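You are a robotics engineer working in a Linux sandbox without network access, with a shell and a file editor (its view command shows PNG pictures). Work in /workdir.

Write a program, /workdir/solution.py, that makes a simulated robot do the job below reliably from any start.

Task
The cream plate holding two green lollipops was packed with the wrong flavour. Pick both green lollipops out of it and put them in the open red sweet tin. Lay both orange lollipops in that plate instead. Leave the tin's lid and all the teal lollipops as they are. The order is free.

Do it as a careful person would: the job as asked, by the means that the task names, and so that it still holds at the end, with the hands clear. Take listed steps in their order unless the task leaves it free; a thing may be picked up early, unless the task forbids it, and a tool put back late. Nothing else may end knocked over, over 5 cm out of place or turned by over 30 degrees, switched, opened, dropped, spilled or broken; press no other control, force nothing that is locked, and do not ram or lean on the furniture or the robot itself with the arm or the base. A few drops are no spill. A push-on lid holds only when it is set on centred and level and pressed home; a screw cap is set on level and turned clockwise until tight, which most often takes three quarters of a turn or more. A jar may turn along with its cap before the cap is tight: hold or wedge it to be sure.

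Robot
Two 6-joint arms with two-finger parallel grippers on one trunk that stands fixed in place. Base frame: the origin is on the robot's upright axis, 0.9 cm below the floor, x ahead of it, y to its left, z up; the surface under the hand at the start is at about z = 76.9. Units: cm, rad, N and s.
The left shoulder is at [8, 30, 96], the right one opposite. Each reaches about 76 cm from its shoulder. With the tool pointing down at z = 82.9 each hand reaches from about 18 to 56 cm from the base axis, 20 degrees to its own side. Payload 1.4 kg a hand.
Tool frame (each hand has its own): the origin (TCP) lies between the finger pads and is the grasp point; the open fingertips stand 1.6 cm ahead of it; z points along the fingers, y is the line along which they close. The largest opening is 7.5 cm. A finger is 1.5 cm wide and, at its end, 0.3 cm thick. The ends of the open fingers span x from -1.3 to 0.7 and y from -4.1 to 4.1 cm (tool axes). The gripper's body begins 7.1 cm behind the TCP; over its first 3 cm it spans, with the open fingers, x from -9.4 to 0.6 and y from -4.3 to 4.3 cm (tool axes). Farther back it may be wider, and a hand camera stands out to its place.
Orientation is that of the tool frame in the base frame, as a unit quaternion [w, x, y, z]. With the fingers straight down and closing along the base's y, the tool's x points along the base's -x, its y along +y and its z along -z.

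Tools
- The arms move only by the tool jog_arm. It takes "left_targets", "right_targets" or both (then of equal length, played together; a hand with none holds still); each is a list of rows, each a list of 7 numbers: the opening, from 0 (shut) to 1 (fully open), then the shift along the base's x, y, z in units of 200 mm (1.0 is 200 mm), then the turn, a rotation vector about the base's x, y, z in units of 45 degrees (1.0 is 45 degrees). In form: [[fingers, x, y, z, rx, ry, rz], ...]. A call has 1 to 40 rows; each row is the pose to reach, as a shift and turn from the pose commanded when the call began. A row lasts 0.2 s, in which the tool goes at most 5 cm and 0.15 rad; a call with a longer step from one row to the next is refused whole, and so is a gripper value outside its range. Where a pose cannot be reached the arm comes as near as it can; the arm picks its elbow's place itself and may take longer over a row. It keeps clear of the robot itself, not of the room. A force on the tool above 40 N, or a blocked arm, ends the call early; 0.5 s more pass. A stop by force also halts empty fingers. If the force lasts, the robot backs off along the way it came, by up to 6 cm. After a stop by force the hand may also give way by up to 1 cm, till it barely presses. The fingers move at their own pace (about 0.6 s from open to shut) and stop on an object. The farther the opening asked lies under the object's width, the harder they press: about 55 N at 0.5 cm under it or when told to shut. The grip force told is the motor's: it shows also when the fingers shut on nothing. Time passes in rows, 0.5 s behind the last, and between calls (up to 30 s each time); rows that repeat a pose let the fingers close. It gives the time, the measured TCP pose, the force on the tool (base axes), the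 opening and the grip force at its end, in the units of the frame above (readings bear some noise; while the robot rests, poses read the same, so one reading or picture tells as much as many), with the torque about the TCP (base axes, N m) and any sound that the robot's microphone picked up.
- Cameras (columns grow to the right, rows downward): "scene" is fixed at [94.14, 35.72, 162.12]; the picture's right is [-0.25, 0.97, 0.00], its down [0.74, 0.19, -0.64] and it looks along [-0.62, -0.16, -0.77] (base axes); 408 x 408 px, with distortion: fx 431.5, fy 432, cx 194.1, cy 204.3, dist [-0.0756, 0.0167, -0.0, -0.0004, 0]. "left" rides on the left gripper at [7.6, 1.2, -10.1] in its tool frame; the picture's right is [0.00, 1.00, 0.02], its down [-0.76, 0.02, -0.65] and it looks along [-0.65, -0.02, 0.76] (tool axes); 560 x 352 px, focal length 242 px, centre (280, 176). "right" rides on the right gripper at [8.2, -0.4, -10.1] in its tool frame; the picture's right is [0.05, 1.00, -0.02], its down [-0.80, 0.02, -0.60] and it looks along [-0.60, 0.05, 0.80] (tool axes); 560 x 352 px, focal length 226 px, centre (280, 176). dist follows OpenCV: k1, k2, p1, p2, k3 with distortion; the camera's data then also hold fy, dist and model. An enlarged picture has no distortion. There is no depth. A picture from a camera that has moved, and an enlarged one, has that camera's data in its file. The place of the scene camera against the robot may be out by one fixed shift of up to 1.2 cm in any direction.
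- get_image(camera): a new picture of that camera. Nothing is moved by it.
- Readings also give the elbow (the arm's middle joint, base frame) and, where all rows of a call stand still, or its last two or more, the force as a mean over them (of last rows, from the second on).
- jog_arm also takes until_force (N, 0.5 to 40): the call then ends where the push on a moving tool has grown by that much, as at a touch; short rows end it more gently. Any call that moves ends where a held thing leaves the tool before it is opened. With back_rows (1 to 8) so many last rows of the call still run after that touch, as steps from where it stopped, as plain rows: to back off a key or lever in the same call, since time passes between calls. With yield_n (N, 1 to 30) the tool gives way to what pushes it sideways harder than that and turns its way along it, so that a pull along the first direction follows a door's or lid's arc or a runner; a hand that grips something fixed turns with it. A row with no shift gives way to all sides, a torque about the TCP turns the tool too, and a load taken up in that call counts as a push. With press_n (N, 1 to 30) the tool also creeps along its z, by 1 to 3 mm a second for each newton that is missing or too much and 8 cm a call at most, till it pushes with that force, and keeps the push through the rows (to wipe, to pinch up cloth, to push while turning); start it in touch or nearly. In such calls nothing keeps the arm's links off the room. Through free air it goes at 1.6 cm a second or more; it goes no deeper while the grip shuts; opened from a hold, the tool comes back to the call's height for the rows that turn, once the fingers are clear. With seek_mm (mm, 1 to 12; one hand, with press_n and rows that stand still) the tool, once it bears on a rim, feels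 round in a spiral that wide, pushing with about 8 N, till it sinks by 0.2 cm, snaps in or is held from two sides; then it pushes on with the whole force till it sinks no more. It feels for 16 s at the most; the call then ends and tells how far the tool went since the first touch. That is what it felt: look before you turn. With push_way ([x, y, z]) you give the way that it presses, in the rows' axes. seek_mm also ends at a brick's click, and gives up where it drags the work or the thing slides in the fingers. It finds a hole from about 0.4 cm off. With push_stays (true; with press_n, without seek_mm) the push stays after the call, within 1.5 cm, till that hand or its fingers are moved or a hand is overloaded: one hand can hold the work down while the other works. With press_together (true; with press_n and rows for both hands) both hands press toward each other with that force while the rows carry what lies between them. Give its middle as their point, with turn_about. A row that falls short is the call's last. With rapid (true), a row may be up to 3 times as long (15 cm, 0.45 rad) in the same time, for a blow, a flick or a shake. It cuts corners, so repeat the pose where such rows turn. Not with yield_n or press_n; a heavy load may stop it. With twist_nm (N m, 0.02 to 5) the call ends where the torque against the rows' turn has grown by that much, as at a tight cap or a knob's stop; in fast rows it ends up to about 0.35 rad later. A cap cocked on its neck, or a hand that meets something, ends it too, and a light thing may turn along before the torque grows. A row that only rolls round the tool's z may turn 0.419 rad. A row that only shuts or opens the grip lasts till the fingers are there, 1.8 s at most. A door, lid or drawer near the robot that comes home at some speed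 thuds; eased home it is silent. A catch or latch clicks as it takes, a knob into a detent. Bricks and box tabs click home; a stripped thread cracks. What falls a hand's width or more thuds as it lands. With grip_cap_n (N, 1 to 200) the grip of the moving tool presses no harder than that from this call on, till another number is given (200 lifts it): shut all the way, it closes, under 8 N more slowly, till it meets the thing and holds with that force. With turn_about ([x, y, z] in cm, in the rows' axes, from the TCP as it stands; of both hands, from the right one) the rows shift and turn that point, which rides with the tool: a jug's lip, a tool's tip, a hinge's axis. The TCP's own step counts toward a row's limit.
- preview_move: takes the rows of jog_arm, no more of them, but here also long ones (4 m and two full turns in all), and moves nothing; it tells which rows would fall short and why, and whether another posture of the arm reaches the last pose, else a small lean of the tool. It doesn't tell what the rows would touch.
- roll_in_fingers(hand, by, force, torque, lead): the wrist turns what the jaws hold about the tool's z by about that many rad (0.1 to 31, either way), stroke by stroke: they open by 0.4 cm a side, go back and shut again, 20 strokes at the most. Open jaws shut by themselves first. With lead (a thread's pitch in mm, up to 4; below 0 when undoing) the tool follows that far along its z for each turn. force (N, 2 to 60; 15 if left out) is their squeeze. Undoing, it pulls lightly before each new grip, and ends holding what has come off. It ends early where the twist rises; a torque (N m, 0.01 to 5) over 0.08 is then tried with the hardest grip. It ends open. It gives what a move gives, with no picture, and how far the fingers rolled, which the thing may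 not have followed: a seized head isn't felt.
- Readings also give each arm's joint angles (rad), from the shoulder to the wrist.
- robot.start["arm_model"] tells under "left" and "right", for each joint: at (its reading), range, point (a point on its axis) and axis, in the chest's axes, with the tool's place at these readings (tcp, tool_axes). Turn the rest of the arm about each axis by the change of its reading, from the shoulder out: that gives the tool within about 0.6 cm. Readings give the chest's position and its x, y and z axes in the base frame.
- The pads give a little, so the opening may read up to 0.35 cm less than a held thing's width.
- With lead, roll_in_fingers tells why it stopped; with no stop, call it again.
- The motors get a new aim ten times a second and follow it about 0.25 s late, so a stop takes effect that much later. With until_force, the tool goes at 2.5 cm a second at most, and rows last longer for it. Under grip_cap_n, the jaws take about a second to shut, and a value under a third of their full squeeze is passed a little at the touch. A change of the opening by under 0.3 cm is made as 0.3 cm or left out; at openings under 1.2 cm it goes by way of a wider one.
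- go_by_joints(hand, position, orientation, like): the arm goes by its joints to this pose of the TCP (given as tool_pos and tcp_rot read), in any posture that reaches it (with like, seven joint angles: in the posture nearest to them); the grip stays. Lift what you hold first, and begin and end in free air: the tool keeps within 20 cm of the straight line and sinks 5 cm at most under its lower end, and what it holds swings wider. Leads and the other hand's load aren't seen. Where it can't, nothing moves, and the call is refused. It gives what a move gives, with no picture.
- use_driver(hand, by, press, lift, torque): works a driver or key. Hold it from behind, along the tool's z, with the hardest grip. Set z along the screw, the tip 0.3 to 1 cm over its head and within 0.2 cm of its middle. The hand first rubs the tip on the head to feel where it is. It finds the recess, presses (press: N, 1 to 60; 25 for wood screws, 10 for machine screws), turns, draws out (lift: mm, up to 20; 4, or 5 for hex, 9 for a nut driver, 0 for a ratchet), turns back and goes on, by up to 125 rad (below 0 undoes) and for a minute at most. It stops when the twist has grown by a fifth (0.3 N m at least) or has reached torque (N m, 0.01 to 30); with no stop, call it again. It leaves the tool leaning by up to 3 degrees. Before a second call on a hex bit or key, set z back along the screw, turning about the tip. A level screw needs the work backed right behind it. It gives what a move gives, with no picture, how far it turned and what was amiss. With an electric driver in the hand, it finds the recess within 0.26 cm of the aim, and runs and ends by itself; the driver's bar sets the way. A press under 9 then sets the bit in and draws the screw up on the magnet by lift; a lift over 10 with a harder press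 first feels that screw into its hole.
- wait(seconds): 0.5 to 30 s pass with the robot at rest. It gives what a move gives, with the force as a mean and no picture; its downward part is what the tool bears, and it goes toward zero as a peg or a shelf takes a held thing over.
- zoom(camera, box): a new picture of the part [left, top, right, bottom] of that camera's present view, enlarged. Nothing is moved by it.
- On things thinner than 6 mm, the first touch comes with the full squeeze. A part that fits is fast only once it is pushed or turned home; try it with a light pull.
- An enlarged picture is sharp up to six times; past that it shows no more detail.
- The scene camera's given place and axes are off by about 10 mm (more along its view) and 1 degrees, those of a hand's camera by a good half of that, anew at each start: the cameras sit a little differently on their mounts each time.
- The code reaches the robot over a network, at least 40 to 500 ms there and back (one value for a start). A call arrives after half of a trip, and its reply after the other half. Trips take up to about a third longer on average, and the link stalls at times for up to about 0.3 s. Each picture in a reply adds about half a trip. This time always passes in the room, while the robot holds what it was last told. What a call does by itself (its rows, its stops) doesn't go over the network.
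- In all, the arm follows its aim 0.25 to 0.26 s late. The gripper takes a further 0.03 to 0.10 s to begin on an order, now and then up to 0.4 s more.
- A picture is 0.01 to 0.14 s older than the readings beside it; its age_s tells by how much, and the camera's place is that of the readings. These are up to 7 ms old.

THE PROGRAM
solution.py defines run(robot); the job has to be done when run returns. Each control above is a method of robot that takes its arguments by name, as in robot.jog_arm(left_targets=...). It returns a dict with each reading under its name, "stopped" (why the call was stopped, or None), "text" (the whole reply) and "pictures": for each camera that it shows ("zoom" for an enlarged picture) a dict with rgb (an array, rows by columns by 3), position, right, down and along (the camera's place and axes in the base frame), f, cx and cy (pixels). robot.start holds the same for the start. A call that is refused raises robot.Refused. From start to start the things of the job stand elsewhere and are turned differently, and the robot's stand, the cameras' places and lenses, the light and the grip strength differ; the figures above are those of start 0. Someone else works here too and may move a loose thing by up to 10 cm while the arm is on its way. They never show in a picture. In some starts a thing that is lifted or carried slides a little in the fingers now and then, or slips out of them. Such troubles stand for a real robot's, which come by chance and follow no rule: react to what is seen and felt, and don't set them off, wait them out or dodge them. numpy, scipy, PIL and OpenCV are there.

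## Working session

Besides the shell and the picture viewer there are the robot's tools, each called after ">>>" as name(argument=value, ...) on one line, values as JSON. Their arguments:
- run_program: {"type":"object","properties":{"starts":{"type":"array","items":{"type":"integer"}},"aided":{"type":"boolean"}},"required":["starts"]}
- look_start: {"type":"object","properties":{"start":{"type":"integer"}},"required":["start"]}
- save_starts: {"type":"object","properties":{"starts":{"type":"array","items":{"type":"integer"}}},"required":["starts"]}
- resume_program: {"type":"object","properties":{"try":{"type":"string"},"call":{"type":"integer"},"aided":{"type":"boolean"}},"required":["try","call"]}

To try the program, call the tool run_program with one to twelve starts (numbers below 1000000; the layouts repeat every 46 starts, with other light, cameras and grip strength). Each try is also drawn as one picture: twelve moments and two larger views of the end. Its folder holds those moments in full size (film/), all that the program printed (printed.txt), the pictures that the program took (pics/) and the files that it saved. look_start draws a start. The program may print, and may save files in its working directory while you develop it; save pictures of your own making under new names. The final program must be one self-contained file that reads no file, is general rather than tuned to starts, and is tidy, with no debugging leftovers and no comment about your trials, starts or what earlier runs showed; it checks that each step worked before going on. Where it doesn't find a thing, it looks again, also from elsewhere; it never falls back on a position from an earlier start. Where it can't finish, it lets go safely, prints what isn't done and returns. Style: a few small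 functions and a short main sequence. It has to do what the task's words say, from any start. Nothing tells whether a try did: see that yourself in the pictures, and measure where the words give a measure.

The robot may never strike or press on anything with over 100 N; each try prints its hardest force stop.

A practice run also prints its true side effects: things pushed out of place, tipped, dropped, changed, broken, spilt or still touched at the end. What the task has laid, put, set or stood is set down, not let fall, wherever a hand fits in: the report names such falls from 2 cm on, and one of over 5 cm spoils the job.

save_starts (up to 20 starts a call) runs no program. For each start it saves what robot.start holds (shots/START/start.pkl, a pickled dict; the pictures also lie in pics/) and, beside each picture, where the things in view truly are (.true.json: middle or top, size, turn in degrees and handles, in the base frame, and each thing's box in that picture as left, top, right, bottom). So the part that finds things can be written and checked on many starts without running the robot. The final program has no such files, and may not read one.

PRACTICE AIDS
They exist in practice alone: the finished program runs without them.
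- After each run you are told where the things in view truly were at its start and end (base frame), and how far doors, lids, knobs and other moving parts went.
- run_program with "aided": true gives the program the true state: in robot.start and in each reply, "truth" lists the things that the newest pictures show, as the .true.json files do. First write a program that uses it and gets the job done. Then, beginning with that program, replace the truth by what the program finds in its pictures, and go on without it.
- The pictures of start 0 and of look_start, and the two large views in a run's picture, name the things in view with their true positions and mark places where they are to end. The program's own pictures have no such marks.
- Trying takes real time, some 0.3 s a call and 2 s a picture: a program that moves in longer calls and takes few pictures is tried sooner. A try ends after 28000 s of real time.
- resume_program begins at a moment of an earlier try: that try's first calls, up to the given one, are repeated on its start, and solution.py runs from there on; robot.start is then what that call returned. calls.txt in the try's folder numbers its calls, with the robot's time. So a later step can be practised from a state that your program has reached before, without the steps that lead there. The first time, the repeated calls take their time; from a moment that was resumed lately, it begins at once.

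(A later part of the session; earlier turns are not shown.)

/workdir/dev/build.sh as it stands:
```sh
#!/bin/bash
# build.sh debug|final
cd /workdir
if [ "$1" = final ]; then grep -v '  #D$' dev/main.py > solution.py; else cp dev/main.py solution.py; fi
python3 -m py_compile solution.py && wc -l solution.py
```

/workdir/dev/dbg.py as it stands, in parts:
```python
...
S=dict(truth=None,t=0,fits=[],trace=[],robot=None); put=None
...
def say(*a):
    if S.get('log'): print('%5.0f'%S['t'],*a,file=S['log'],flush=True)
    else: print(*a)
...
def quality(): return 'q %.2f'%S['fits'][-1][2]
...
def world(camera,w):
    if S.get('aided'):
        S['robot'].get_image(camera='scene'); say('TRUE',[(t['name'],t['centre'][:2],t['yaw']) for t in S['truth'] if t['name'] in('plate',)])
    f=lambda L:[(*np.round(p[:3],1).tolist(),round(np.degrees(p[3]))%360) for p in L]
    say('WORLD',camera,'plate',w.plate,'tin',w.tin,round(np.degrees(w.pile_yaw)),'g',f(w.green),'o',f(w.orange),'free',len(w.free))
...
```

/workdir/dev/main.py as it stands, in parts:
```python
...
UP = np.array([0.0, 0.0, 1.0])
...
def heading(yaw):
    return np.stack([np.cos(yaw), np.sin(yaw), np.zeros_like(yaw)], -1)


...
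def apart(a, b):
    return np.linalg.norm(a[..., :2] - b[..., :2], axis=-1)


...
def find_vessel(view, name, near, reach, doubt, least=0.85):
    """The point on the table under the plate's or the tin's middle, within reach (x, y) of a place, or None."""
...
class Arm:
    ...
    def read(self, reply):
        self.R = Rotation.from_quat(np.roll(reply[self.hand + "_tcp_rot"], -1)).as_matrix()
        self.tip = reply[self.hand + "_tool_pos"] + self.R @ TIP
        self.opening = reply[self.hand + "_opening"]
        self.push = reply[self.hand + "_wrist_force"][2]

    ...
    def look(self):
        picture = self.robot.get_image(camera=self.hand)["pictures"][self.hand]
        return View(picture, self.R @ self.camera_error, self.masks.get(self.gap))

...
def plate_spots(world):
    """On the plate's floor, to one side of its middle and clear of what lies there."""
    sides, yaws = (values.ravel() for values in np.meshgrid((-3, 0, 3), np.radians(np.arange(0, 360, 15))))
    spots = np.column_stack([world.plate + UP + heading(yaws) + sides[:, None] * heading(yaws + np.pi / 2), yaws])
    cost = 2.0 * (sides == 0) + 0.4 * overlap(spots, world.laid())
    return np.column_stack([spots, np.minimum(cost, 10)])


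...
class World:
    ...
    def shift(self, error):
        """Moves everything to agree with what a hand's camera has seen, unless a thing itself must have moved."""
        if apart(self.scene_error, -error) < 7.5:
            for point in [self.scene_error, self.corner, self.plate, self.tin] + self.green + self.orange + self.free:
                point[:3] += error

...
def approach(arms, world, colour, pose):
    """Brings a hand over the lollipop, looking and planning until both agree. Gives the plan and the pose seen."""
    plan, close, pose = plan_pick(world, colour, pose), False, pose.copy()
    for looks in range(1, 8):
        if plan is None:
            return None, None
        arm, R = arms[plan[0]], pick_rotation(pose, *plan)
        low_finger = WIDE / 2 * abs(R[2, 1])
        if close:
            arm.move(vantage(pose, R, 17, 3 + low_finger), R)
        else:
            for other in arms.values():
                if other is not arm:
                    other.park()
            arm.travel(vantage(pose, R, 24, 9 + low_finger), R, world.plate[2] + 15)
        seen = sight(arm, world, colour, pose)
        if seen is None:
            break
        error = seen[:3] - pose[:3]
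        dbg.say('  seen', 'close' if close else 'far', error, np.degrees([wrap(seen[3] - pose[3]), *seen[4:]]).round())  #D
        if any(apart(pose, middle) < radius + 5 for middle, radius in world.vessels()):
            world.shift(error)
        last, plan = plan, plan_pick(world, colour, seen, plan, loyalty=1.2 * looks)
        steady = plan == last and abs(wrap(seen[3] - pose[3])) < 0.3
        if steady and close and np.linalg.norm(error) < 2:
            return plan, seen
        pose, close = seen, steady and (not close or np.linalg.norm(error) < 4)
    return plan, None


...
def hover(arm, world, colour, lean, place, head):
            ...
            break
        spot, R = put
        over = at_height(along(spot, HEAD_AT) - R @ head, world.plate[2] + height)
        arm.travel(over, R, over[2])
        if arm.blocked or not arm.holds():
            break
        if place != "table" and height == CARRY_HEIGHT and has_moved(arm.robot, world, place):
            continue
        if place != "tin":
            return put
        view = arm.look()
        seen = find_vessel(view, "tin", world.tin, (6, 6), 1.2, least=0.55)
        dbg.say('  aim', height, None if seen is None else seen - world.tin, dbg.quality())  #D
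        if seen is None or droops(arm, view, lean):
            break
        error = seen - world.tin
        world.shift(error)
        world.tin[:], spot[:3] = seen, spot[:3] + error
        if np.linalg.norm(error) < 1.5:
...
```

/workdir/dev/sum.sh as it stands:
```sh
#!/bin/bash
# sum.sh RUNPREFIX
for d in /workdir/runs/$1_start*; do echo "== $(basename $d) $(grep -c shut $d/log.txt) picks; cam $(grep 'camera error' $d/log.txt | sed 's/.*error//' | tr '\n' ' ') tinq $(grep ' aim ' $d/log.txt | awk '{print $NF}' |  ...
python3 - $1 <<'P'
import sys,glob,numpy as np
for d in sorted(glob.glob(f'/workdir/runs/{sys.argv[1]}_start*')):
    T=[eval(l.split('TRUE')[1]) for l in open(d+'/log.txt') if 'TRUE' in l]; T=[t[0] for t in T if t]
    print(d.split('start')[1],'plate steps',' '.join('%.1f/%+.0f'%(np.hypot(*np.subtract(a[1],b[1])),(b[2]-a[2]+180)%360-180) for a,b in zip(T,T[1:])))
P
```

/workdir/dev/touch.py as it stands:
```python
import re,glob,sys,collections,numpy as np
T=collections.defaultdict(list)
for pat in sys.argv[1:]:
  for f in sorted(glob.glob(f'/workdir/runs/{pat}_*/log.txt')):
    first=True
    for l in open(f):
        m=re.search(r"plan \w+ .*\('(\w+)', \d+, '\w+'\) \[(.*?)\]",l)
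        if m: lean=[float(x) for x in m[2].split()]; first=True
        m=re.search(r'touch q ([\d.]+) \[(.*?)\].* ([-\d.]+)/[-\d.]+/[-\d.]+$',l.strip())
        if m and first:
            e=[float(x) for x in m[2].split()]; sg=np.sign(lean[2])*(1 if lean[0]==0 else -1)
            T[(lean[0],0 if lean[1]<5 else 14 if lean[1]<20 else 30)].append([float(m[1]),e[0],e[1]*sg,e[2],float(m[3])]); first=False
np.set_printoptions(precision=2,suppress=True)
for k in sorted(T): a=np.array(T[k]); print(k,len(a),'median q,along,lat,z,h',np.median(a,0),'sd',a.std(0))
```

```bash
cd /workdir && dev/sum.sh 029; python3 dev/touch.py 029; sed -n '/27[0-9] WORLD/,$p' runs/029_start168/log.txt | cut -c1-240
```

```text
== 029_start102 6 picks; cam  [ 0.57 -0.02 -0.05]  [ 0.09 -0.26  0.68]  tinq 1.14 pale 0.92  [ 1.44 -1.06  4.9 ]  [ 1.33 -0.8   5.9 ] 
== 029_start118 4 picks; cam  [-0.57  0.03 -0.01]  [-0.44 -0.58  0.98]  tinq 0.95 pale 0.93  [1.92 0.24 5.  ]  [1.92 0.14 5.7 ] 
  251 MISS 1
== 029_start124 6 picks; cam  [ 0.07 -0.19  0.42]  [-0.81 -0.65  0.71]  tinq 0.97 pale 1.00  [1.55 0.34 5.2 ]  [1.95 0.08 6.1 ] 
   86 STOPPED ['stopped in row 3 (right hand): the held thing left the tool; the commanded pose is now the measured one']
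   86   lifted 0.0 | true-head [ 1.17 -1.07 -3.75] yaw 92.0 tilt 8 on plate [-1.52 -1.65  1.  ]
   86 MISS 1
== 029_start139 6 picks; cam  [ 0.5  -0.37 -0.  ]  [ 0.2  -0.08  0.92]  tinq 1.05 pale 0.85  [ 1.52 -0.04  5.3 ]  [ 1.82 -0.34  5.9 ] 
  164 STOPPED ['stopped in row 4 (right hand): the held thing left the tool; the commanded pose is now the measured one']
  168 MISS 1
== 029_start168 7 picks; cam  [-0.14  0.71  0.78]  [ 0.63 -0.14 -0.72]  tinq 1.30 pale 0.87  [1.49 0.18 4.8 ]  [2.05 0.31 6.  ] 
   83   lifted 0.0 | true-head [-0.9  -0.74 -5.42] yaw -32.0 tilt 2 on plate [-0.92  2.74  0.9 ]
   83 MISS 1
  376 MISS 1
  456 MISS 1
== 029_start26 5 picks; cam  [-0.44 -0.26  0.04]  [ 0.72  0.32 -0.58]  tinq 1.02 pale 0.88  [1.13 0.3  5.1 ]  [ 1.25 -0.32  5.7 ] 
  224 MISS 1
  255 MISS 2
  286   lifted 0.0 | true-head [ 0.73  0.34 -2.48] yaw -87.0 tilt 0
  286 MISS 3
  315 MISS 4
102 plate steps 0.6/+2 0.6/+3 0.0/+0 0.0/+0 0.0/+0 0.1/-1
118 plate steps 0.1/+1 0.3/+1 0.3/-1 0.0/+0 0.2/-1
124 plate steps 0.3/+0 0.6/-3 0.1/+0 0.0/+0 0.4/-2 0.3/+4
139 plate steps 0.6/-2 0.3/-1 0.0/+0 0.0/+0 0.0/+0 0.3/-3
168 plate steps 1.6/+2 0.8/+1 0.3/+1 0.0/+0 0.0/+0 0.0/+0 0.8/+9 0.0/+0 1.5/+16
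26 plate steps 0.5/+2 0.2/+0 0.2/-1 0.0/+0 0.0/+0 0.0/+0 0.0/+0 0.4/+5
(0.0, 0) 3 median q,along,lat,z,h [ 1.63 -0.12 -0.05 -0.1  -0.2 ] sd [0.14 0.13 0.21 0.13 0.28]
(0.0, 14) 6 median q,along,lat,z,h [ 1.27  0.05 -0.09 -0.27  0.15] sd [0.17 0.18 0.14 0.14 0.16]
(0.0, 30) 5 median q,along,lat,z,h [ 1.03  0.28  0.19 -0.47  0.4 ] sd [0.23 0.49 0.22 0.09 0.1 ]
(180.0, 0) 11 median q,along,lat,z,h [ 0.89  0.32 -0.13 -0.09  0.1 ] sd [0.1  0.19 0.27 0.06 0.23]
(180.0, 14) 6 median q,along,lat,z,h [ 0.84  0.42 -0.15 -0.36  0.5 ] sd [0.04 0.38 0.12 0.11 0.37]
(180.0, 30) 3 median q,along,lat,z,h [ 0.62  0.47  0.   -0.31  0.4 ] sd [0.2  0.52 0.48 0.13 0.14]
```

```bash
cd /workdir && awk '$1>340' runs/029_start168/log.txt | cut -c1-240; awk '$1>190 && $1<320' runs/029_start26/log.txt | cut -c1-240
```

```text
  346   down [-0.17  0.03  0.97] 0.16 3.3/0.2/1.3 3.2/0.3/0.2 1.5/0.2/0.6 1.4/0.0/-0.3 0.8/0.2/0.3 0.8/0.0/-0.2 0.6/0.1/-1.1 | true-head [ 0.5   0.16 -0.27] yaw -177.0 tilt 1 in tin [2.05 0.31 6.  ]
  353 TRUE [('plate', [62.9, 1.1], -108.0)]
  353 WORLD scene plate [64.23 -0.13 75.56] tin [60.5  23.94 75.53] 185 g [] o [(70.4, -25.4, 76.4, 343), (52.5, -21.5, 76.4, 61)] free 30
  353 plan orange [ 70.44 -25.42  76.4    5.99] ('right', 3, 'nearer') [  0.   0. -30.] cost 7.2
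  361   seen far [0.18 2.05 1.32] [-3. -5. -1.]
  364   seen close [-0.3  -0.02  0.19] [-1. -5. -1.]
  373   press [-7.  0.  0.] 1.3/0.1/1.9 0.7/0.0/2.2 -0.1/0.0/2.8 -0.1/0.2/2.3 -0.1/0.4/2.4 -0.2/0.6/3.2 -0.2/0.7/5.2
  376   slid [-4.1   0.05 -0.27] 2.2
  376 MISS 1
  384 TRUE [('plate', [62.9, 1.1], -108.0)]
  384 WORLD scene plate [64.23 -0.13 75.57] tin [60.51 23.92 75.56] 185 g [] o [(66.8, -25.6, 76.4, 348), (52.5, -21.5, 76.4, 61)] free 30
  384 plan orange [ 52.47 -21.51  76.42   1.06] ('right', 46, 'plate') [ 0. 25. 10.] cost 3.2
  390   seen far [ 0.29  1.56 -0.41] [-5.  0. -1.]
  393   seen close [-0.57  0.47  0.39] [-0. -1. -2.]
  400   touch q 1.42 [-0.09  0.53 -0.54] 3.2/0.2/1.2 2.4/0.4/3.3 1.3/0.1/2.1 0.9/0.0/1.4 0.5/0.1/2.9 0.5/0.1/4.6 0.4/0.1/6.4
  403   shut [ 0.32 -0.84  0.53] F 5.0 3.2/0.2/1.2 2.4/0.4/3.3 1.3/0.1/2.1 0.9/0.0/1.4 0.5/0.1/2.9 0.5/0.1/4.6 0.4/0.1/6.4
  404   lifted 0.16 | true-head [ 0.18 -0.54 -0.83] yaw 59.0 tilt 5
  412   scene plate [ 0.05 -0.02  0.09] q 1.30
  415   over yaw 315 lean [ 0. 30. 20.] cost 2.0 | true-head [-1.64 -1.26 -2.07] yaw -43.0 tilt 3 on plate [-3.97 -4.33  4.6 ]
  421   down [0.31 0.23 3.33] 0.16 5.9/0.9/0.9 5.1/0.5/1.9 4.1/0.5/0.3 3.7/0.1/2.3 3.2/0.6/2.3 3.1/0.6/5.4 | true-head [-1.46 -1.11 -2.12] yaw -43.0 tilt 5 on plate [-2.17 -2.93  1.8 ]
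  432 TRUE [('plate', [62.3, 0.6], -99.0)]
  432 WORLD scene plate [63.46 -0.82 75.52] tin [60.51 23.93 75.53] 185 g [] o [(62.4, -4.2, 76.4, 319), (66.8, -25.6, 76.4, 348)] free 31
  432 plan orange [ 66.76 -25.59  76.35  -0.21] ('right', 4, 'nearer') [  0.   0. -20.] cost 6.0
  440   seen far [0.71 1.65 1.33] [-2. -4. -2.]
  443   seen close [0.03 0.33 0.03] [-0. -3. -3.]
  453   press [-7.  0.  0.] 1.2/0.2/0.5 0.8/0.2/0.4 -0.1/0.1/0.6 -0.1/0.1/1.5 -0.2/0.3/1.9 -0.1/0.4/2.2 -0.2/0.5/3.8
  456   slid [-4.11  0.16 -0.33] 1.0
  456 MISS 1
  463 TRUE [('plate', [62.3, 0.6], -99.0)]
  463 WORLD scene plate [63.5  -0.77 75.53] tin [60.51 23.93 75.53] 185 g [] o [(62.4, -4.2, 76.4, 319), (63.3, -25.7, 76.3, 351)] free 31
  463 plan orange [ 63.35 -25.74  76.33  -0.16] ('right', 47, 'plate') [ 0. 25. 20.] cost 5.5
  470   seen far [0.63 1.6  0.81] [-4. -5. -0.]
  473   seen close [-0.16  0.58 -0.1 ] [ 0. -5. -0.]
  481   touch q 1.30 [ 0.42  0.18 -0.62] 3.6/0.1/1.8 2.5/0.0/2.5 1.4/0.1/2.5 0.8/0.1/1.0 0.7/0.1/3.1 0.7/0.1/4.3 0.6/0.0/5.9
  485   shut [0.07 0.21 0.75] F 4.8 3.6/0.1/1.8 2.5/0.0/2.5 1.4/0.1/2.5 0.8/0.1/1.0 0.7/0.1/3.1 0.7/0.1/4.3 0.6/0.0/5.9
  486   lifted 0.16 | true-head [-1.88 -0.46 -1.81] yaw -9.0 tilt 4
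  492   scene plate [ 0.06 -0.01  0.06] q 1.31
  494   over yaw 300 lean [ 0. 25. 38.] cost 3.0 | true-head [-1.02 -0.83 -2.81] yaw -57.0 tilt 13 on plate [2.03 0.2  4.6 ]
  504   down [0.65 0.31 3.87] 0.16 6.6/0.2/1.3 5.2/0.1/1.8 4.3/0.0/1.6 4.2/0.4/2.6 4.2/0.9/2.3 3.9/1.1/3.9 3.9/1.5/6.6 | true-head [-1.04 -0.73 -2.99] yaw -56.0 tilt 11 on plate [3.   2.18 1.6 ]
  516 TRUE [('plate', [62.1, -0.9], -83.0)]
  516 WORLD scene plate [63.27 -2.41 75.53] tin [60.5  23.94 75.52] 185 g [] o [(65.9, -1.6, 76.4, 306), (62.9, -5.0, 76.4, 346)] free 31
  199 TRUE [('plate', [53.7, -1.9], 163.0)]
  199 WORLD scene plate [53.79 -2.25 75.96] tin [57.   21.23 75.57] 175 g [] o [(50.9, -3.3, 76.8, 267), (71.8, -24.8, 76.8, 271)] free 41
  199 plan orange [ 71.8  -24.8   76.79   4.72] ('right', 2, 'nearer') [  0.   0. -38.] cost 6.6
  207   seen far [ 0.78  1.17 -0.54] [ 1. -1. -0.]
  210   seen close [-0.46 -0.27  0.48] [ 0. -1. -0.]
  221   press [-7.  0.  0.] 0.1/0.0/3.3 0.0/0.2/1.8 0.0/0.4/3.0 -0.0/0.7/2.5 -0.0/0.9/4.2 -0.1/1.2/4.5 -0.1/1.4/4.2
  224   slid [-4.19  0.17 -0.87] 0.0
  224 MISS 1
  232 TRUE [('plate', [53.7, -1.9], 163.0)]
  232 WORLD scene plate [53.79 -2.27 75.97] tin [57.03 21.21 75.6 ] 175 g [] o [(51.0, -3.3, 76.8, 267), (70.8, -24.8, 76.8, 271)] free 41
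  232 plan orange [ 70.81 -24.81  76.78   4.72] ('right', 114, 'nearer') [180.   0.  38.] cost 6.6
  241   seen far [ 0.4   0.74 -0.6 ] [ 2. -2. -1.]
  244   seen close [-0.   -0.18  0.03] [ 0. -2. -2.]
  252   press [-6.58  2.39  0.  ] 2.5/0.1/1.3 1.5/0.1/2.0 0.9/0.1/1.7 0.4/0.0/2.8 0.4/0.3/2.3 0.3/0.5/2.9 0.3/0.7/5.0
  255   slid [-4.15  2.12  0.34] 0.5
  255 MISS 2
  264 TRUE [('plate', [53.7, -1.9], 163.0)]
  264 WORLD scene plate [53.78 -2.25 75.96] tin [57.08 21.24 75.63] 175 g [] o [(51.1, -3.4, 76.8, 270), (66.4, -22.9, 76.7, 265)] free 41
  264 plan orange [ 66.43 -22.92  76.75   4.63] ('right', 121, 'plate') [180.  10. -20.] cost 1.4
  272   seen far [ 0.73  1.53 -1.02] [3. 0. 0.]
  274   seen close [-0.26 -0.29  0.33] [-0.  1. -1.]
  281   touch q 0.82 [ 0.6  -0.07 -0.3 ] 4.1/0.1/0.5 3.4/0.1/1.9 2.5/0.1/1.8 1.2/0.2/0.3 0.7/0.2/0.5 0.6/0.1/4.0 0.6/0.1/5.0
  285   shut [-0.7   1.21  0.66] F 3.1 4.1/0.1/0.5 3.4/0.1/1.9 2.5/0.1/1.8 1.2/0.2/0.3 0.7/0.2/0.5 0.6/0.1/4.0 0.6/0.1/5.0
  286   lifted 0.0 | true-head [ 0.73  0.34 -2.48] yaw -87.0 tilt 0
  286 MISS 3
  293 TRUE [('plate', [53.7, -1.9], 163.0)]
  293 WORLD scene plate [53.78 -2.26 75.96] tin [57.01 21.23 75.57] 175 g [] o [(50.9, -3.3, 76.8, 267), (67.5, -22.9, 76.8, 271)] free 41
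  293 plan orange [ 67.46 -22.88  76.77   4.73] ('right', 29, 'nearer') [  0.  18. -30.] cost 5.8
  302   seen far [ 0.68  1.94 -1.26] [ 3.  1. -2.]
  304   seen close [-0.18 -0.22  0.32] [-1.  1. -0.]
  312   press [-7.  0.  0.] 2.9/0.2/2.3 2.0/0.1/1.5 1.5/0.0/1.6 1.0/0.1/2.0 0.9/0.2/2.6 0.9/0.5/3.6 0.8/0.7/5.1
  315   slid [-4.2   0.27  0.82] 1.1
  315 MISS 4
```

View /workdir/runs/029_start168/film.png

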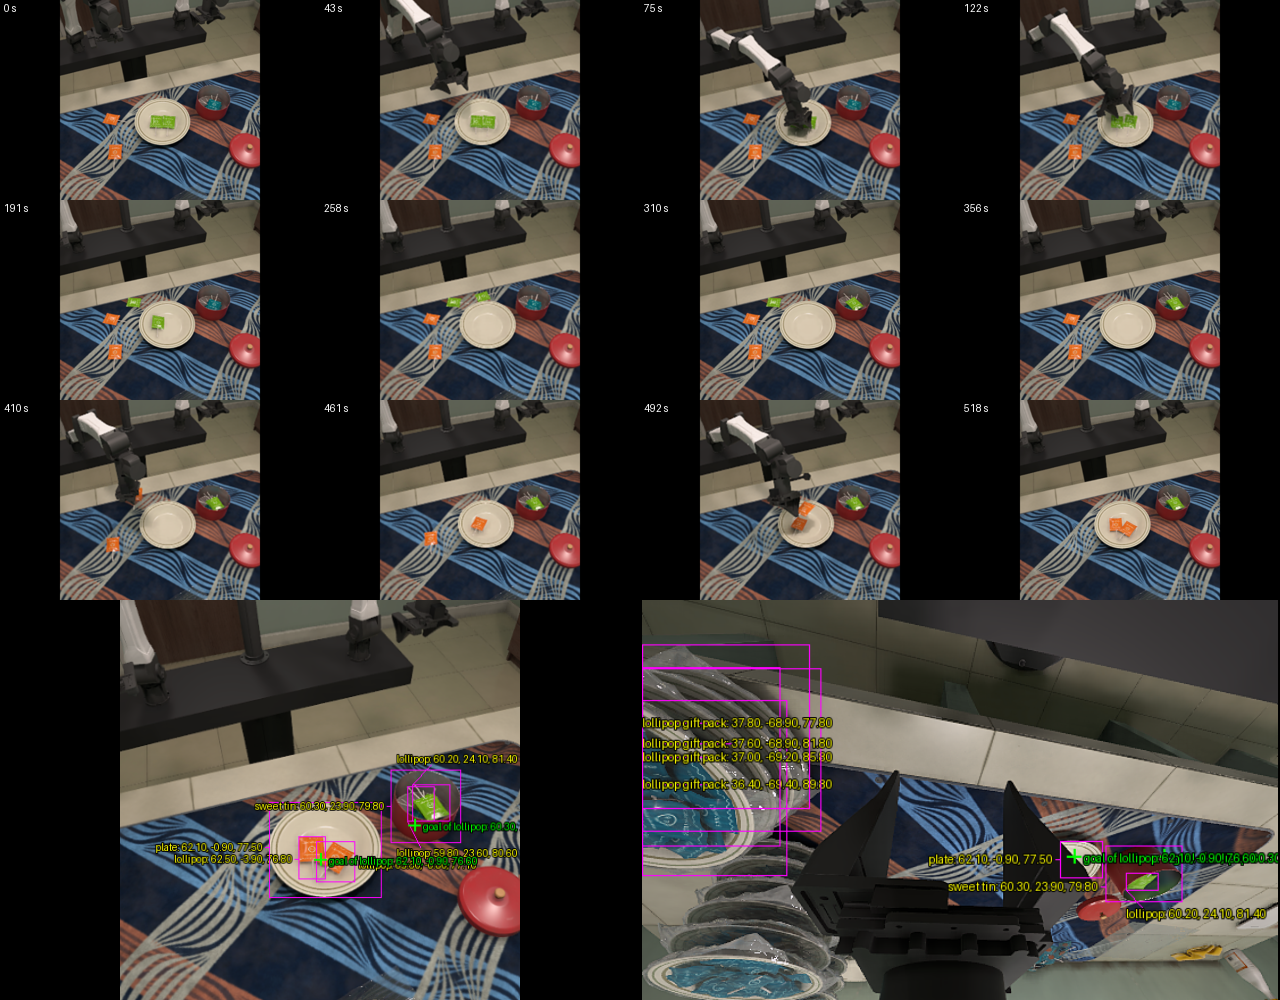

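```bash
cd /workdir && python3 - <<'E'
s=open('dev/main.py').read()
a='''        if place != "tin":
            return put
'''
assert s.count(a)==1
s=s.replace(a,'''        if place == "plate": seen = find_vessel(arm.look(), "plate", world.plate, (6, 6), 1.2, least=0); dbg.say('  PLATE', seen - world.plate, dbg.quality(), dbg.put, dbg.plate(arm, head, world))  #D
'''+a)
open('dev/main.py','w').write(s)
open('dev/dbg.py','a').write('''
def plate(arm,head,w):
    if not S['aided']: return ''
    L=[t for t in S['truth'] if t['name']=='lollipop']; P=[x for x in S['truth'] if x['name']=='plate']
    if not L or not P: return 'none'
    hd=lambda t:np.array(t['centre'])-2.15*np.array([np.cos(np.radians(t['yaw'])),np.sin(np.radians(t['yaw'])),0])
    p=arm.tip+arm.R@head; t=min(L,key=lambda t:np.linalg.norm(hd(t)-p))
    return '| should be %s'%(np.array(P[0]['centre'])-[0,0,1.7]-(hd(t)-p)-w.plate)
''')
E
dev/build.sh debug
```

```text
959 solution.py
```

>>> run_program(starts=[168,164,170,5,10,11], aided=true)

```text
start 168: the program ran to its end; ended at 450 s after 409 calls; force stops 0; side effects: none; picture: runs/030_start168/film.png
truly, at the start (base frame, cm): lollipop middle [63.1, 1.4, 76.9], turned -27.0 degrees; tin top [60.3, 23.9, 76.2], turned -93.0 degrees; lollipop middle [61.1, -3.4, 76.9], turned -22.0 degrees; lollipop middle [51.9, -19.8, 76.2], turned 59.0 degrees; plate middle [60.7, -0.4, 77.5], turned -112.0 degrees; lollipop middle [69.1, -23.6, 76.2], turned -16.0 degrees; sweet tin middle [60.3, 23.9, 79.8], turned -93.0 degrees; lollipop middle [60.5, 25.2, 79.8], turned 137.0 degrees; lollipop middle [60.5, 22.5, 79.0], turned -138.0 degrees; lollipop middle [60.1, 24.6, 78.2], turned 157.0 degrees; lollipop middle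 [60.1, 23.1, 77.4], turned -158.0 degrees
truly, at the end (base frame, cm): lollipop middle [60.1, 23.9, 81.4], turned -177.0 degrees; lollipop middle [60.5, 23.6, 80.6], turned -166.0 degrees; lollipop middle [60.9, -4.7, 77.0], turned 153.0 degrees; plate middle [62.9, -1.7, 77.5], turned -99.0 degrees; lollipop middle [66.6, -1.9, 77.1], turned -61.0 degrees; lollipop gift pack middle [36.4, -69.4, 89.8], turned -50.0 degrees; lollipop gift pack middle [37.0, -69.2, 85.8], turned 135.0 degrees; lollipop gift pack middle [37.6, -68.9, 81.8], turned -55.0 degrees; lollipop gift pack middle [37.8, -68.9, 77.8], turned 135.0 degrees; sweet tin middle [60.3, 23.9, 79.8], turned -93.0 degrees
Done.
t 447.1

start 164: the program ran to its end; ended at 352 s after 304 calls; force stops 0; side effects: none; picture: runs/030_start164/film.png
truly, at the start (base frame, cm): lollipop middle [55.3, -3.4, 77.1], turned -108.0 degrees; lollipop middle [50.4, -1.8, 77.1], turned -107.0 degrees; lollipop middle [46.1, -27.2, 76.4], turned 119.0 degrees; plate middle [53.3, -1.1, 77.7], turned 162.0 degrees; lollipop middle [71.9, -24.0, 76.4], turned -88.0 degrees; sweet tin middle [56.5, 21.3, 80.0], turned -93.0 degrees; lollipop middle [56.7, 22.6, 80.0], turned 137.0 degrees; lollipop middle [56.7, 19.8, 79.2], turned -138.0 degrees; lollipop middle [56.4, 22.0, 78.4], turned 157.0 degrees; lollipop middle [56.3, 20.4, 77.6], turned -158.0 degrees
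truly, at the end (base frame, cm): lollipop middle [55.2, 21.5, 80.8], turned 170.0 degrees; tin top [56.5, 21.3, 76.4], turned -93.0 degrees; lollipop middle [55.5, 21.4, 81.6], turned 170.0 degrees; lollipop middle [51.8, -3.3, 77.0], turned -76.0 degrees; plate middle [53.8, -1.6, 77.7], turned 164.0 degrees; lollipop middle [56.3, -3.9, 77.2], turned -103.0 degrees; lollipop gift pack middle [39.2, -68.0, 90.0], turned 16.0 degrees; lollipop gift pack middle [39.0, -67.8, 86.0], turned -159.0 degrees; lollipop gift pack middle [38.9, -67.4, 82.0], turned 11.0 degrees; lollipop gift pack middle [38.9, -67.3, 78.0], turned -159.0 degrees; sweet tin middle [56.5, 21.3, 80.0], turned -93.0 degrees; lollipop middle [56.6, 22.5, 80.0], turned 135.0 degrees; lollipop middle [56.6, 19.8, 79.2], turned -139.0 degrees; lollipop middle [56.4, 22.0, 78.4], turned 156.0 degrees; lollipop middle [56.3, 20.5, 77.6], turned -159.0 degrees; lollipop middle [56.2, 21.3, 76.8], turned 177.0 degrees
Done.
t 349.0

start 170: the program ran to its end; ended at 379 s after 307 calls; force stops 0; side effects: none; picture: runs/030_start170/film.png
truly, at the start (base frame, cm): lollipop middle [55.9, -2.7, 77.5], turned 98.0 degrees; tin top [50.1, 17.6, 76.8], turned -86.0 degrees; lollipop middle [61.2, -2.9, 77.3], turned 94.0 degrees; lollipop middle [52.5, -32.3, 76.8], turned 23.0 degrees; plate middle [58.7, -3.7, 78.1], turned 9.0 degrees; lollipop middle [64.9, -27.4, 76.8], turned -105.0 degrees; lollipop middle [50.2, 18.9, 80.4], turned 144.0 degrees; sweet tin middle [50.1, 17.6, 80.4], turned -86.0 degrees; lollipop middle [50.5, 16.1, 79.6], turned -131.0 degrees; lollipop middle [49.8, 18.3, 78.8], turned 164.0 degrees; lollipop middle [50.0, 16.7, 78.0], turned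 -151.0 degrees
truly, at the end (base frame, cm): lollipop middle [49.3, 17.5, 82.0], turned -178.0 degrees; lollipop middle [50.8, 18.6, 81.2], turned 160.0 degrees; lollipop middle [56.3, -6.0, 77.5], turned 140.0 degrees; plate middle [58.9, -3.7, 78.1], turned 11.0 degrees; lollipop middle [62.0, -5.3, 77.6], turned -86.0 degrees; lollipop gift pack middle [45.8, -63.1, 90.4], turned 8.0 degrees; lollipop gift pack middle [45.7, -62.8, 86.4], turned -167.0 degrees; sweet tin middle [50.1, 17.6, 80.4], turned -86.0 degrees; lollipop middle [50.4, 19.0, 80.4], turned 143.0 degrees; lollipop gift pack middle [45.6, -62.4, 82.4], turned 3.0 degrees; lollipop middle [50.5, 16.2, 79.6], turned -131.0 degrees; lollipop middle [49.9, 18.3, 78.8], turned 164.0 degrees; lollipop gift pack middle [45.6, -62.3, 78.4], turned -167.0 degrees
Done.
t 375.7

start 5: the program ran to its end; ended at 241 s after 230 calls; force stops 0; side effects: none; picture: runs/030_start5/film.png
truly, at the start (base frame, cm): lollipop middle [43.8, -11.7, 76.1], turned 16.0 degrees; tin top [42.3, 6.7, 75.4], turned -88.0 degrees; lollipop middle [45.2, -16.7, 76.1], turned 17.0 degrees; lollipop middle [40.0, -36.3, 75.4], turned 81.0 degrees; plate middle [43.1, -14.6, 76.7], turned -74.0 degrees; lollipop middle [62.9, -33.5, 75.4], turned -20.0 degrees; lollipop middle [42.4, 8.0, 79.0], turned 142.0 degrees; sweet tin middle [42.3, 6.7, 79.0], turned -88.0 degrees; lollipop middle [42.6, 5.2, 78.2], turned -133.0 degrees; lollipop middle [42.1, 7.4, 77.4], turned 162.0 degrees; lollipop middle [42.2, 5.8, 76.6], turned -153.0 degrees; lollipop gift pack middle [37.9, -66.2, 89.0], turned 10.0 degrees; lollipop gift pack middle [37.8, -65.9, 85.0], turned -165.0 degrees;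 lollipop gift pack middle [37.7, -65.4, 81.0], turned 5.0 degrees
truly, at the end (base frame, cm): lollipop middle [42.1, 6.7, 79.8], turned 175.0 degrees; lollipop middle [42.2, 6.6, 80.6], turned 176.0 degrees; lollipop middle [42.8, -12.9, 76.0], turned 168.0 degrees; plate middle [43.4, -15.4, 76.7], turned -75.0 degrees; lollipop middle [44.1, -18.0, 75.9], turned -1.0 degrees; lollipop gift pack middle [37.9, -66.2, 89.0], turned 10.0 degrees; lollipop gift pack middle [37.8, -65.9, 85.0], turned -165.0 degrees; lollipop gift pack middle [37.7, -65.4, 81.0], turned 5.0 degrees; lollipop gift pack middle [37.7, -65.4, 77.0], turned -165.0 degrees; lollipop middle [42.4, 8.0, 79.0], turned 142.0 degrees; sweet tin middle [42.3, 6.7, 79.0], turned -88.0 degrees; lollipop middle [42.6, 5.2, 78.2], turned -133.0 degrees; lollipop middle [42.1, 7.4, 77.4], turned 162.0 degrees; lollipop middle [42.2, 5.8, 76.6], turned -153.0 degrees; lollipop middle [42.0, 6.7, 75.8], turned -178.0 degrees
Done.
t 238.6

start 10: the program ran to its end; ended at 427 s after 366 calls; force stops 0; side effects: none; picture: runs/030_start10/film.png
truly, at the start (base frame, cm): lollipop middle [49.0, -10.1, 78.0], turned 2.0 degrees; lollipop middle [49.2, -15.3, 78.0], turned 8.0 degrees; lollipop middle [44.7, -40.8, 77.3], turned -40.0 degrees; plate middle [47.6, -12.8, 78.6], turned -88.0 degrees; lollipop middle [62.3, -28.8, 77.3], turned -165.0 degrees; lollipop middle [46.1, 10.5, 80.9], turned 145.0 degrees; sweet tin middle [46.1, 9.2, 80.9], turned -85.0 degrees; lollipop middle [46.4, 7.8, 80.1], turned -130.0 degrees; lollipop middle [45.8, 9.9, 79.3], turned 165.0 degrees; lid middle [65.8, 15.8, 79.1], turned -102.0 degrees; lollipop gift pack middle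 [43.2, -66.5, 82.9], turned 42.0 degrees; lollipop gift pack middle [43.8, -67.0, 90.9], turned 47.0 degrees; lollipop gift pack middle [43.5, -66.8, 86.9], turned -128.0 degrees; lollipop gift pack middle [43.2, -66.5, 78.9], turned -128.0 degrees
truly, at the end (base frame, cm): lollipop middle [45.9, 8.5, 81.7], turned -150.0 degrees; lollipop middle [46.3, 9.0, 82.5], turned -169.0 degrees; lollipop middle [50.5, -13.4, 77.9], turned 45.0 degrees; plate middle [47.9, -11.5, 78.6], turned -86.0 degrees; lollipop middle [46.2, -10.2, 77.8], turned -154.0 degrees; lollipop gift pack middle [43.8, -67.0, 90.9], turned 47.0 degrees; lollipop gift pack middle [43.5, -66.8, 86.9], turned -128.0 degrees; lollipop gift pack middle [43.2, -66.5, 82.9], turned 42.0 degrees; sweet tin middle [46.1, 9.2, 80.9], turned -85.0 degrees; lollipop middle [46.3, 10.8, 80.9], turned 145.0 degrees; lollipop middle [46.6, 8.0, 80.1], turned -130.0 degrees; lollipop gift pack middle [43.2, -66.5, 78.9], turned -128.0 degrees
Done.
t 423.3

start 11: the program ran to its end; ended at 350 s after 231 calls; force stops 0; side effects: none; picture: runs/030_start11/film.png
truly, at the start (base frame, cm): lollipop middle [55.5, -13.8, 77.1], turned -101.0 degrees; tin top [43.8, 7.1, 76.6], turned -94.0 degrees; lollipop middle [50.4, -14.2, 77.2], turned -98.0 degrees; lollipop middle [35.7, -28.8, 76.6], turned 172.0 degrees; plate middle [53.2, -13.1, 77.9], turned 171.0 degrees; lollipop middle [51.7, -33.5, 76.6], turned -33.0 degrees; lollipop middle [44.0, 8.4, 80.2], turned 136.0 degrees; sweet tin middle [43.8, 7.1, 80.2], turned -94.0 degrees; lollipop middle [43.9, 5.6, 79.4], turned -139.0 degrees; lollipop middle [43.6, 7.8, 78.6], turned 156.0 degrees; lollipop middle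 [43.5, 6.2, 77.8], turned -159.0 degrees
truly, at the end (base frame, cm): lollipop middle [43.4, 7.1, 81.7], turned -169.0 degrees; lollipop middle [43.7, 7.6, 80.9], turned 172.0 degrees; lollipop middle [50.7, -12.7, 77.2], turned 94.0 degrees; plate middle [53.6, -13.1, 77.9], turned 172.0 degrees; lollipop middle [55.4, -10.8, 77.1], turned 118.0 degrees; lollipop gift pack middle [30.1, -73.3, 90.2], turned -12.0 degrees; lollipop gift pack middle [30.1, -73.0, 86.2], turned 173.0 degrees; sweet tin middle [43.8, 7.1, 80.2], turned -94.0 degrees; lollipop middle [44.0, 8.1, 80.1], turned 137.0 degrees; lollipop gift pack middle [30.2, -72.6, 82.2], turned -17.0 degrees; lollipop gift pack middle [30.2, -72.6, 78.2], turned 173.0 degrees
Done.
t 345.1
```

```bash
cd /workdir && dev/sum.sh 030; grep PLATE runs/030_*/log.txt | cut -c10-220; cat dev/fits.py
```

```text
== 030_start10 7 picks; cam  [ 0.22 -0.04  0.12]  [-0.9   0.09  1.26]  tinq 1.31 pale 0.97  [1.84 0.41 4.9 ]  [2.4  0.25 5.8 ] 
   73 STOPPED ['stopped in row 3 (left hand): the held thing left the tool; the commanded pose is now the measured one']
   73   lifted 0.0 | true-head [ 0.51  0.47 -3.81] yaw 6.0 tilt 0 on plate [-1.44  2.28  0.9 ]
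   73 MISS 1
== 030_start11 4 picks; cam  [ 0.69 -0.02 -1.06]  [-0.02  0.16 -0.06]  tinq 1.07 pale 0.88  [1.92 0.26 4.9 ]  [1.81 0.41 6.  ] 
== 030_start164 4 picks; cam  [-0.26 -0.19  0.25]  [ 0.79 -0.03 -0.54]  tinq 1.10 pale 0.96  [ 0.82 -0.17  5.1 ]  [ 1.22 -0.27  5.7 ] 
  220 MISS 1
  255 MISS 2
  290 MISS 3
== 030_start168 6 picks; cam  [-0.13  0.69  0.81]  [ 0.62 -0.12 -0.72]  tinq 1.16 pale 0.88  [2.19 0.28 4.8 ]  [1.95 0.11 5.6 ] 
  305 MISS 1
  388 MISS 1
== 030_start170 5 picks; cam  [-0.51 -0.13  0.46]  [ 0.12 -0.35  0.52]  tinq 1.15 pale 0.98  [2.56 0.13 5.3 ]  [1.45 0.08 6.  ] 
== 030_start5 4 picks; cam  [0.18 0.44 1.08]  [-0.12  0.21  0.11]  tinq 1.07 pale 0.97  [ 1.94 -0.05  5.  ]  [ 2.04 -0.15  5.7 ] 
10 plate steps 0.3/-1 0.7/+1 0.0/+0 0.7/+3 0.0/+0 0.1/+0 0.1/-1
11 plate steps 0.3/-1 0.7/+2 0.0/+0 0.0/+0
164 plate steps 0.4/+2 0.2/+1 0.2/-1 0.0/+0 0.0/+0 0.0/+0 0.1/+0
168 plate steps 0.9/+1 0.6/+1 0.8/+0 0.0/+0 0.0/+0 0.1/-1 0.0/+0 1.1/+12
170 plate steps 0.1/-1 0.5/+0 0.0/+0 0.1/+0 0.4/+3
5 plate steps 0.5/-3 0.1/+0 0.3/+2 0.1/+0
start10/log.txt:  345   PLATE [-1.58 -0.3   0.51] q 1.07 yaw 45 lean [  0.  10. -10.] cost 0.0 | should be [-1.18  0.71  1.14]
start10/log.txt:  400   PLATE [-0.83  0.14  0.75] q 1.27 yaw 210 lean [180.  18. -10.] cost 0.1 | should be [-1.47  0.11  0.96]
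start11/log.txt:  229   PLATE [-0.4  -0.3  -0.62] q 1.64 yaw 90 lean [180.   0.   0.] cost 0.0 | should be [-1.4  -0.31 -0.78]
start11/log.txt:  309   PLATE [ 0.29  0.7  -0.28] q 1.05 yaw 120 lean [  0.  18. -10.] cost 0.3 | should be [-1.03 -0.02  0.36]
start164/log.txt:  171   PLATE [-0.71  0.5   0.21] q 1.60 yaw 285 lean [180.   0. -10.] cost 0.0 | should be [-0.73  0.04  0.69]
start164/log.txt:  326   PLATE [-0.4   0.4   0.36] q 1.46 yaw 255 lean [180.  10. -20.] cost 0.2 | should be [-0.78  0.09  0.93]
start168/log.txt:  340   PLATE [0.24 2.17 1.73] q 1.29 yaw 135 lean [  0.  10. -20.] cost 1.9 | should be [-0.65  1.7   1.93]
start168/log.txt:  423   PLATE [2.49 0.72 3.51] q 0.97 yaw 300 lean [ 0. 25. 38.] cost 3.0 | should be [-0.1   2.26  3.51]
start170/log.txt:  289   PLATE [0.37 2.16 0.34] q 1.20 yaw 135 lean [  0.  10. -10.] cost 0.5 | should be [-0.86  2.06  0.61]
start170/log.txt:  350   PLATE [2.04 2.35 1.21] q 1.18 yaw 270 lean [ 0.  0. 20.] cost 0.4 | should be [0.58 1.01 0.73]
start5/log.txt:  170   PLATE [ 7.18 -0.06  0.02] q 1.04 yaw 0 lean [ 0. 25. 10.] cost 0.1 | should be [0.02 0.14 0.27]
start5/log.txt:  215   PLATE [-0.37 -0.47 -0.22] q 1.35 yaw 165 lean [180.   0.   0.] cost 0.0 | should be [-0.2  -0.34 -0.08]
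import sys,pickle,cv2,numpy as np
# fits.py 'cond' run...
L=[]
for d in sys.argv[2:]:
    for t,n,q,j,sh in pickle.load(open(d+'/fits.pkl','rb')):
        hand=sh[:2]==(352,560)
        if eval(sys.argv[1]):
            im=cv2.imdecode(j,1); cv2.putText(im,d.split('start')[-1],(235,160),0,0.45,(0,255,255),1); L.append(im)
L=L[:36]; print(len(L))
while len(L)%6: L.append(np.zeros_like(L[0]))
cv2.imwrite('/workdir/dev/m.png',np.vstack([np.hstack(L[i:i+6]) for i in range(0,len(L),6)]))
```

```bash
cd /workdir && python3 dev/fits.py "n=='plate' and hand" runs/030_*; awk '$1>415' runs/030_start168/log.txt | cut -c1-240
```

```text
12
  416   shut [0.19 0.18 0.81] F 4.0 4.3/0.1/0.1 3.5/0.1/0.9 2.3/0.1/2.9 1.6/0.1/0.4 1.1/0.1/1.8 0.7/0.1/4.3 0.7/0.1/5.0
  417   lifted 0.14 | true-head [-1.33 -0.63 -1.86] yaw -8.0 tilt 6
  423   scene plate [-0.12 -0.34  0.12] q 1.20
  423   PLATE [2.49 0.72 3.51] q 0.97 yaw 300 lean [ 0. 25. 38.] cost 3.0 | should be [-0.1   2.26  3.51]
  426   over yaw 300 lean [ 0. 25. 38.] cost 3.0 | true-head [-1.01 -0.9  -2.96] yaw -56.0 tilt 13 on plate [2.5  0.28 4.5 ]
  435   down [0.46 0.31 3.82] 0.14 6.7/0.1/2.5 5.5/0.0/1.5 4.5/0.2/2.4 4.4/0.5/3.7 4.1/0.8/3.6 4.1/0.9/4.5 4.0/1.4/7.3 | true-head [-0.54 -0.8  -3.2 ] yaw -59.0 tilt 8 on plate [2.99 1.74 1.4 ]
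  447 TRUE [('plate', [62.9, -1.7], -99.0)]
  447 WORLD scene plate [64.27 -3.19 75.49] tin [60.59 23.87 75.54] 185 g [] o [(67.0, -2.8, 76.3, 297), (61.1, -5.8, 76.4, 151)] free 31
```

View /workdir/dev/m.png

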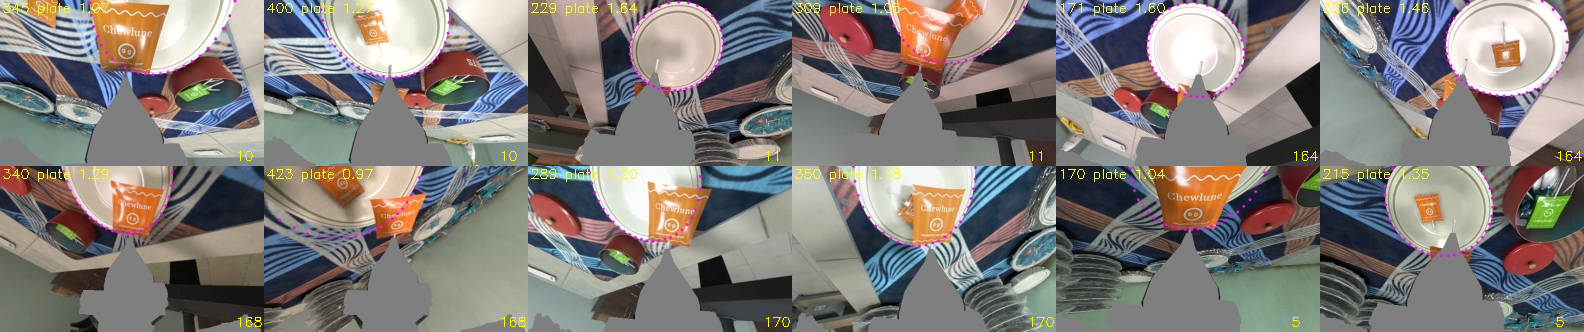

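```bash
cd /workdir && sed -i '/dbg.say(.  PLATE/d' dev/main.py && cat > dev/plateerr.py <<'E'
import re,glob,sys,numpy as np
np.set_printoptions(precision=2,suppress=True)
V=lambda s:np.array([float(x) for x in s.replace(',',' ').split()])
rows=[];G=[]
for pat in sys.argv[1:]:
  for f in sorted(glob.glob(f'/workdir/runs/{pat}_*/log.txt')):
    pend=None
    for l in open(f):
        if (m:=re.search(r"TRUE \[\('plate', \[(.*?)\], (.*?)\)",l)):
            if pend is not None: G.append((*pend,np.hypot(*(V(m[1])-tp)),(float(m[2])-ty+180)%360-180,f.split('/')[-2])); pend=None
            tp=V(m[1]); ty=float(m[2])
        if (m:=re.search(r"WORLD scene plate \[(.*?)\]",l)): wp=V(m[1]); seen=np.zeros(3); first=None
        if (m:=re.search(r"plan (\w+) \[(.*?)\]",l)) and first is None: first=V(m[2]); col=m[1]
        if (m:=re.search(r"seen \w+ \[(.*?)\]",l)): seen+=V(m[1])
        if (m:=re.search(r" over .*true-head \[(.*?)\].*on plate",l)) and col=='orange':
            rows.append((*(tp-V(m[1])[:2]-wp[:2]),*seen[:2],np.hypot(*(first-np.r_[wp,0])[:2])))
        if (m:=re.search(r" down .*/([\d.]+)/[-\d.]+ \| true-head .* yaw (\S+) .*on plate \[(.*?)\]",l)) and col=='orange':
            y=np.radians(float(m[2])); g=V(m[3])[:2]+4.85*np.array([np.cos(y),np.sin(y)]); pend=(np.hypot(*g),float(m[1]))
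a=np.array(rows); a=a[np.hypot(a[:,2],a[:,3])<3.5]
print(len(a),'needed rms',np.sqrt((a[:,:2]**2).mean(0)),'mean',a[:,:2].mean(0))
for k in (.5,.7,1): r=a[:,:2]-k*a[:,2:4]; print(k,'rms',np.sqrt((r**2).mean(0)),'mean',r.mean(0),'max',np.abs(r).max(0))
for g in sorted(G,key=lambda g:-abs(g[3]))[:14]: print('grip r %.1f drift %.1f plate %.1f %+.0f %s'%g)
g=np.array([x[:4] for x in G])
for lo,hi in ((0,4),(4,5),(5,5.5),(5.5,6),(6,7),(7,12)): b=g[(g[:,0]>=lo)&(g[:,0]<hi)]; print(lo,hi,len(b),np.abs(b).mean(0) if len(b) else '')
E
python3 dev/plateerr.py 018 021 028 029 030
```

```text
76 needed rms [0.62 0.99] mean [-0.2   0.53]
0.5 rms [0.46 0.71] mean [-0.1   0.46] max [1.19 1.62]
0.7 rms [0.49 0.71] mean [-0.05  0.43] max [1.32 2.2 ]
1 rms [0.61 0.85] mean [0.01 0.39] max [1.85 3.23]
grip r 6.0 drift 1.5 plate 1.5 +16 029_start168
grip r 6.0 drift 1.4 plate 1.1 +12 030_start168
grip r 6.4 drift 0.6 plate 0.8 +9 029_start168
grip r 5.0 drift 1.0 plate 0.6 +8 028_start139
grip r 4.9 drift 0.9 plate 0.6 +6 018_start70
grip r 4.7 drift 0.7 plate 0.5 +5 028_start170
grip r 4.2 drift 0.8 plate 0.4 +5 029_start26
grip r 4.6 drift 0.6 plate 0.4 +4 028_start164
grip r 5.2 drift 0.5 plate 0.3 +4 029_start124
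grip r 4.9 drift 0.3 plate 0.3 -3 029_start139
grip r 5.6 drift 0.4 plate 0.4 +3 030_start170
grip r 4.8 drift 0.9 plate 0.3 +2 018_start30
grip r 5.2 drift 0.7 plate 0.3 -2 021_start118
grip r 4.4 drift 1.1 plate 0.9 -2 021_start120
0 4 11 [3.39 0.37 0.24 0.55]
4 5 50 [4.58 0.47 0.21 1.26]
5 5.5 15 [5.23 0.28 0.12 0.8 ]
5.5 6 4 [5.65 0.57 0.44 3.75]
6 7 2 [ 6.19  1.05  1.15 12.5 ]
7 12 0 
```

```bash
cd /workdir && python3 - <<'E'
s=open('dev/main.py').read()
def rep(a,b):
    global s
    assert s.count(a)==1,(s.count(a),a)
    s=s.replace(a,b)
rep('''            world.shift(error)
        last, plan''','''            world.shift(error)
        elif apart(seen, pose) < 3.5:
            world.shift(error / 2)
        last, plan''')
rep('''    spots = np.column_stack([world.plate + UP + heading(yaws) + sides[:, None] * heading(yaws + np.pi / 2), yaws])
''','''    spots = np.column_stack([world.plate + UP + heading(yaws) / 2 + sides[:, None] * heading(yaws + np.pi / 2), yaws])
''')
open('dev/main.py','w').write(s)
E
dev/build.sh debug; awk '$1>190' runs/030_start164/log.txt | grep -E "WORLD|plan|press|slid"| cut -c1-200
```

```text
960 solution.py
  195 WORLD scene plate [54.43 -1.72 75.65] tin [57.01 21.12 75.5 ] 170 g [] o [(52.3, -3.5, 76.4, 286), (72.5, -23.9, 76.4, 272)] free 38
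  195 plan orange [ 72.47 -23.89  76.39   4.75] ('right', 15, 'nearer') [  0.  10. -38.] cost 6.9
  218   press [-7.  0.  0.] 1.4/0.1/2.4 1.0/0.2/0.3 0.6/0.1/1.3 0.5/0.4/2.0 0.5/0.6/2.4 0.5/0.6/3.6 0.5/0.8/4.8
  220   slid [-4.82  0.2  -0.32] 0.4
  228 WORLD scene plate [54.46 -1.73 75.67] tin [56.98 21.13 75.48] 170 g [] o [(52.4, -3.5, 76.4, 286), (72.0, -23.9, 76.4, 272)] free 38
  228 plan orange [ 71.98 -23.86  76.43   4.75] ('right', 114, 'nearer') [180.   0.  38.] cost 6.7
  252   press [-7.  0.  0.] 1.0/0.0/1.8 0.7/0.0/1.4 0.1/0.0/2.5 0.1/0.2/2.3 0.1/0.5/2.7 0.1/0.7/3.9 0.0/1.0/6.0
  255   slid [-4.24  0.04 -0.  ] 2.7
  264 WORLD scene plate [54.45 -1.72 75.66] tin [56.96 21.14 75.47] 170 g [] o [(52.3, -3.4, 76.4, 286), (69.1, -24.0, 76.4, 272)] free 38
  264 plan orange [ 69.08 -24.04  76.42   4.75] ('right', 139, 'nearer') [180.  18.  30.] cost 6.3
  287   press [-7.  0.  0.] 1.7/0.0/0.9 0.8/0.1/1.0 0.5/0.1/1.8 0.5/0.3/1.7 0.4/0.5/3.4 0.5/0.8/2.8 0.3/1.1/6.9
  290   slid [-3.61  0.35  0.34] 2.2
  299 WORLD scene plate [54.45 -1.72 75.66] tin [56.97 21.14 75.48] 170 g [] o [(52.4, -3.5, 76.4, 286), (65.7, -23.9, 76.5, 271)] free 38
  299 plan orange [ 65.66 -23.91  76.46   4.74] ('right', 121, 'plate') [180.  10. -20.] cost 1.2
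  349 WORLD scene plate [54.48 -1.77 75.67] tin [56.99 21.13 75.49] 170 g [] o [(56.4, -3.9, 76.5, 257), (52.1, -3.5, 76.5, 283)] free 38
```

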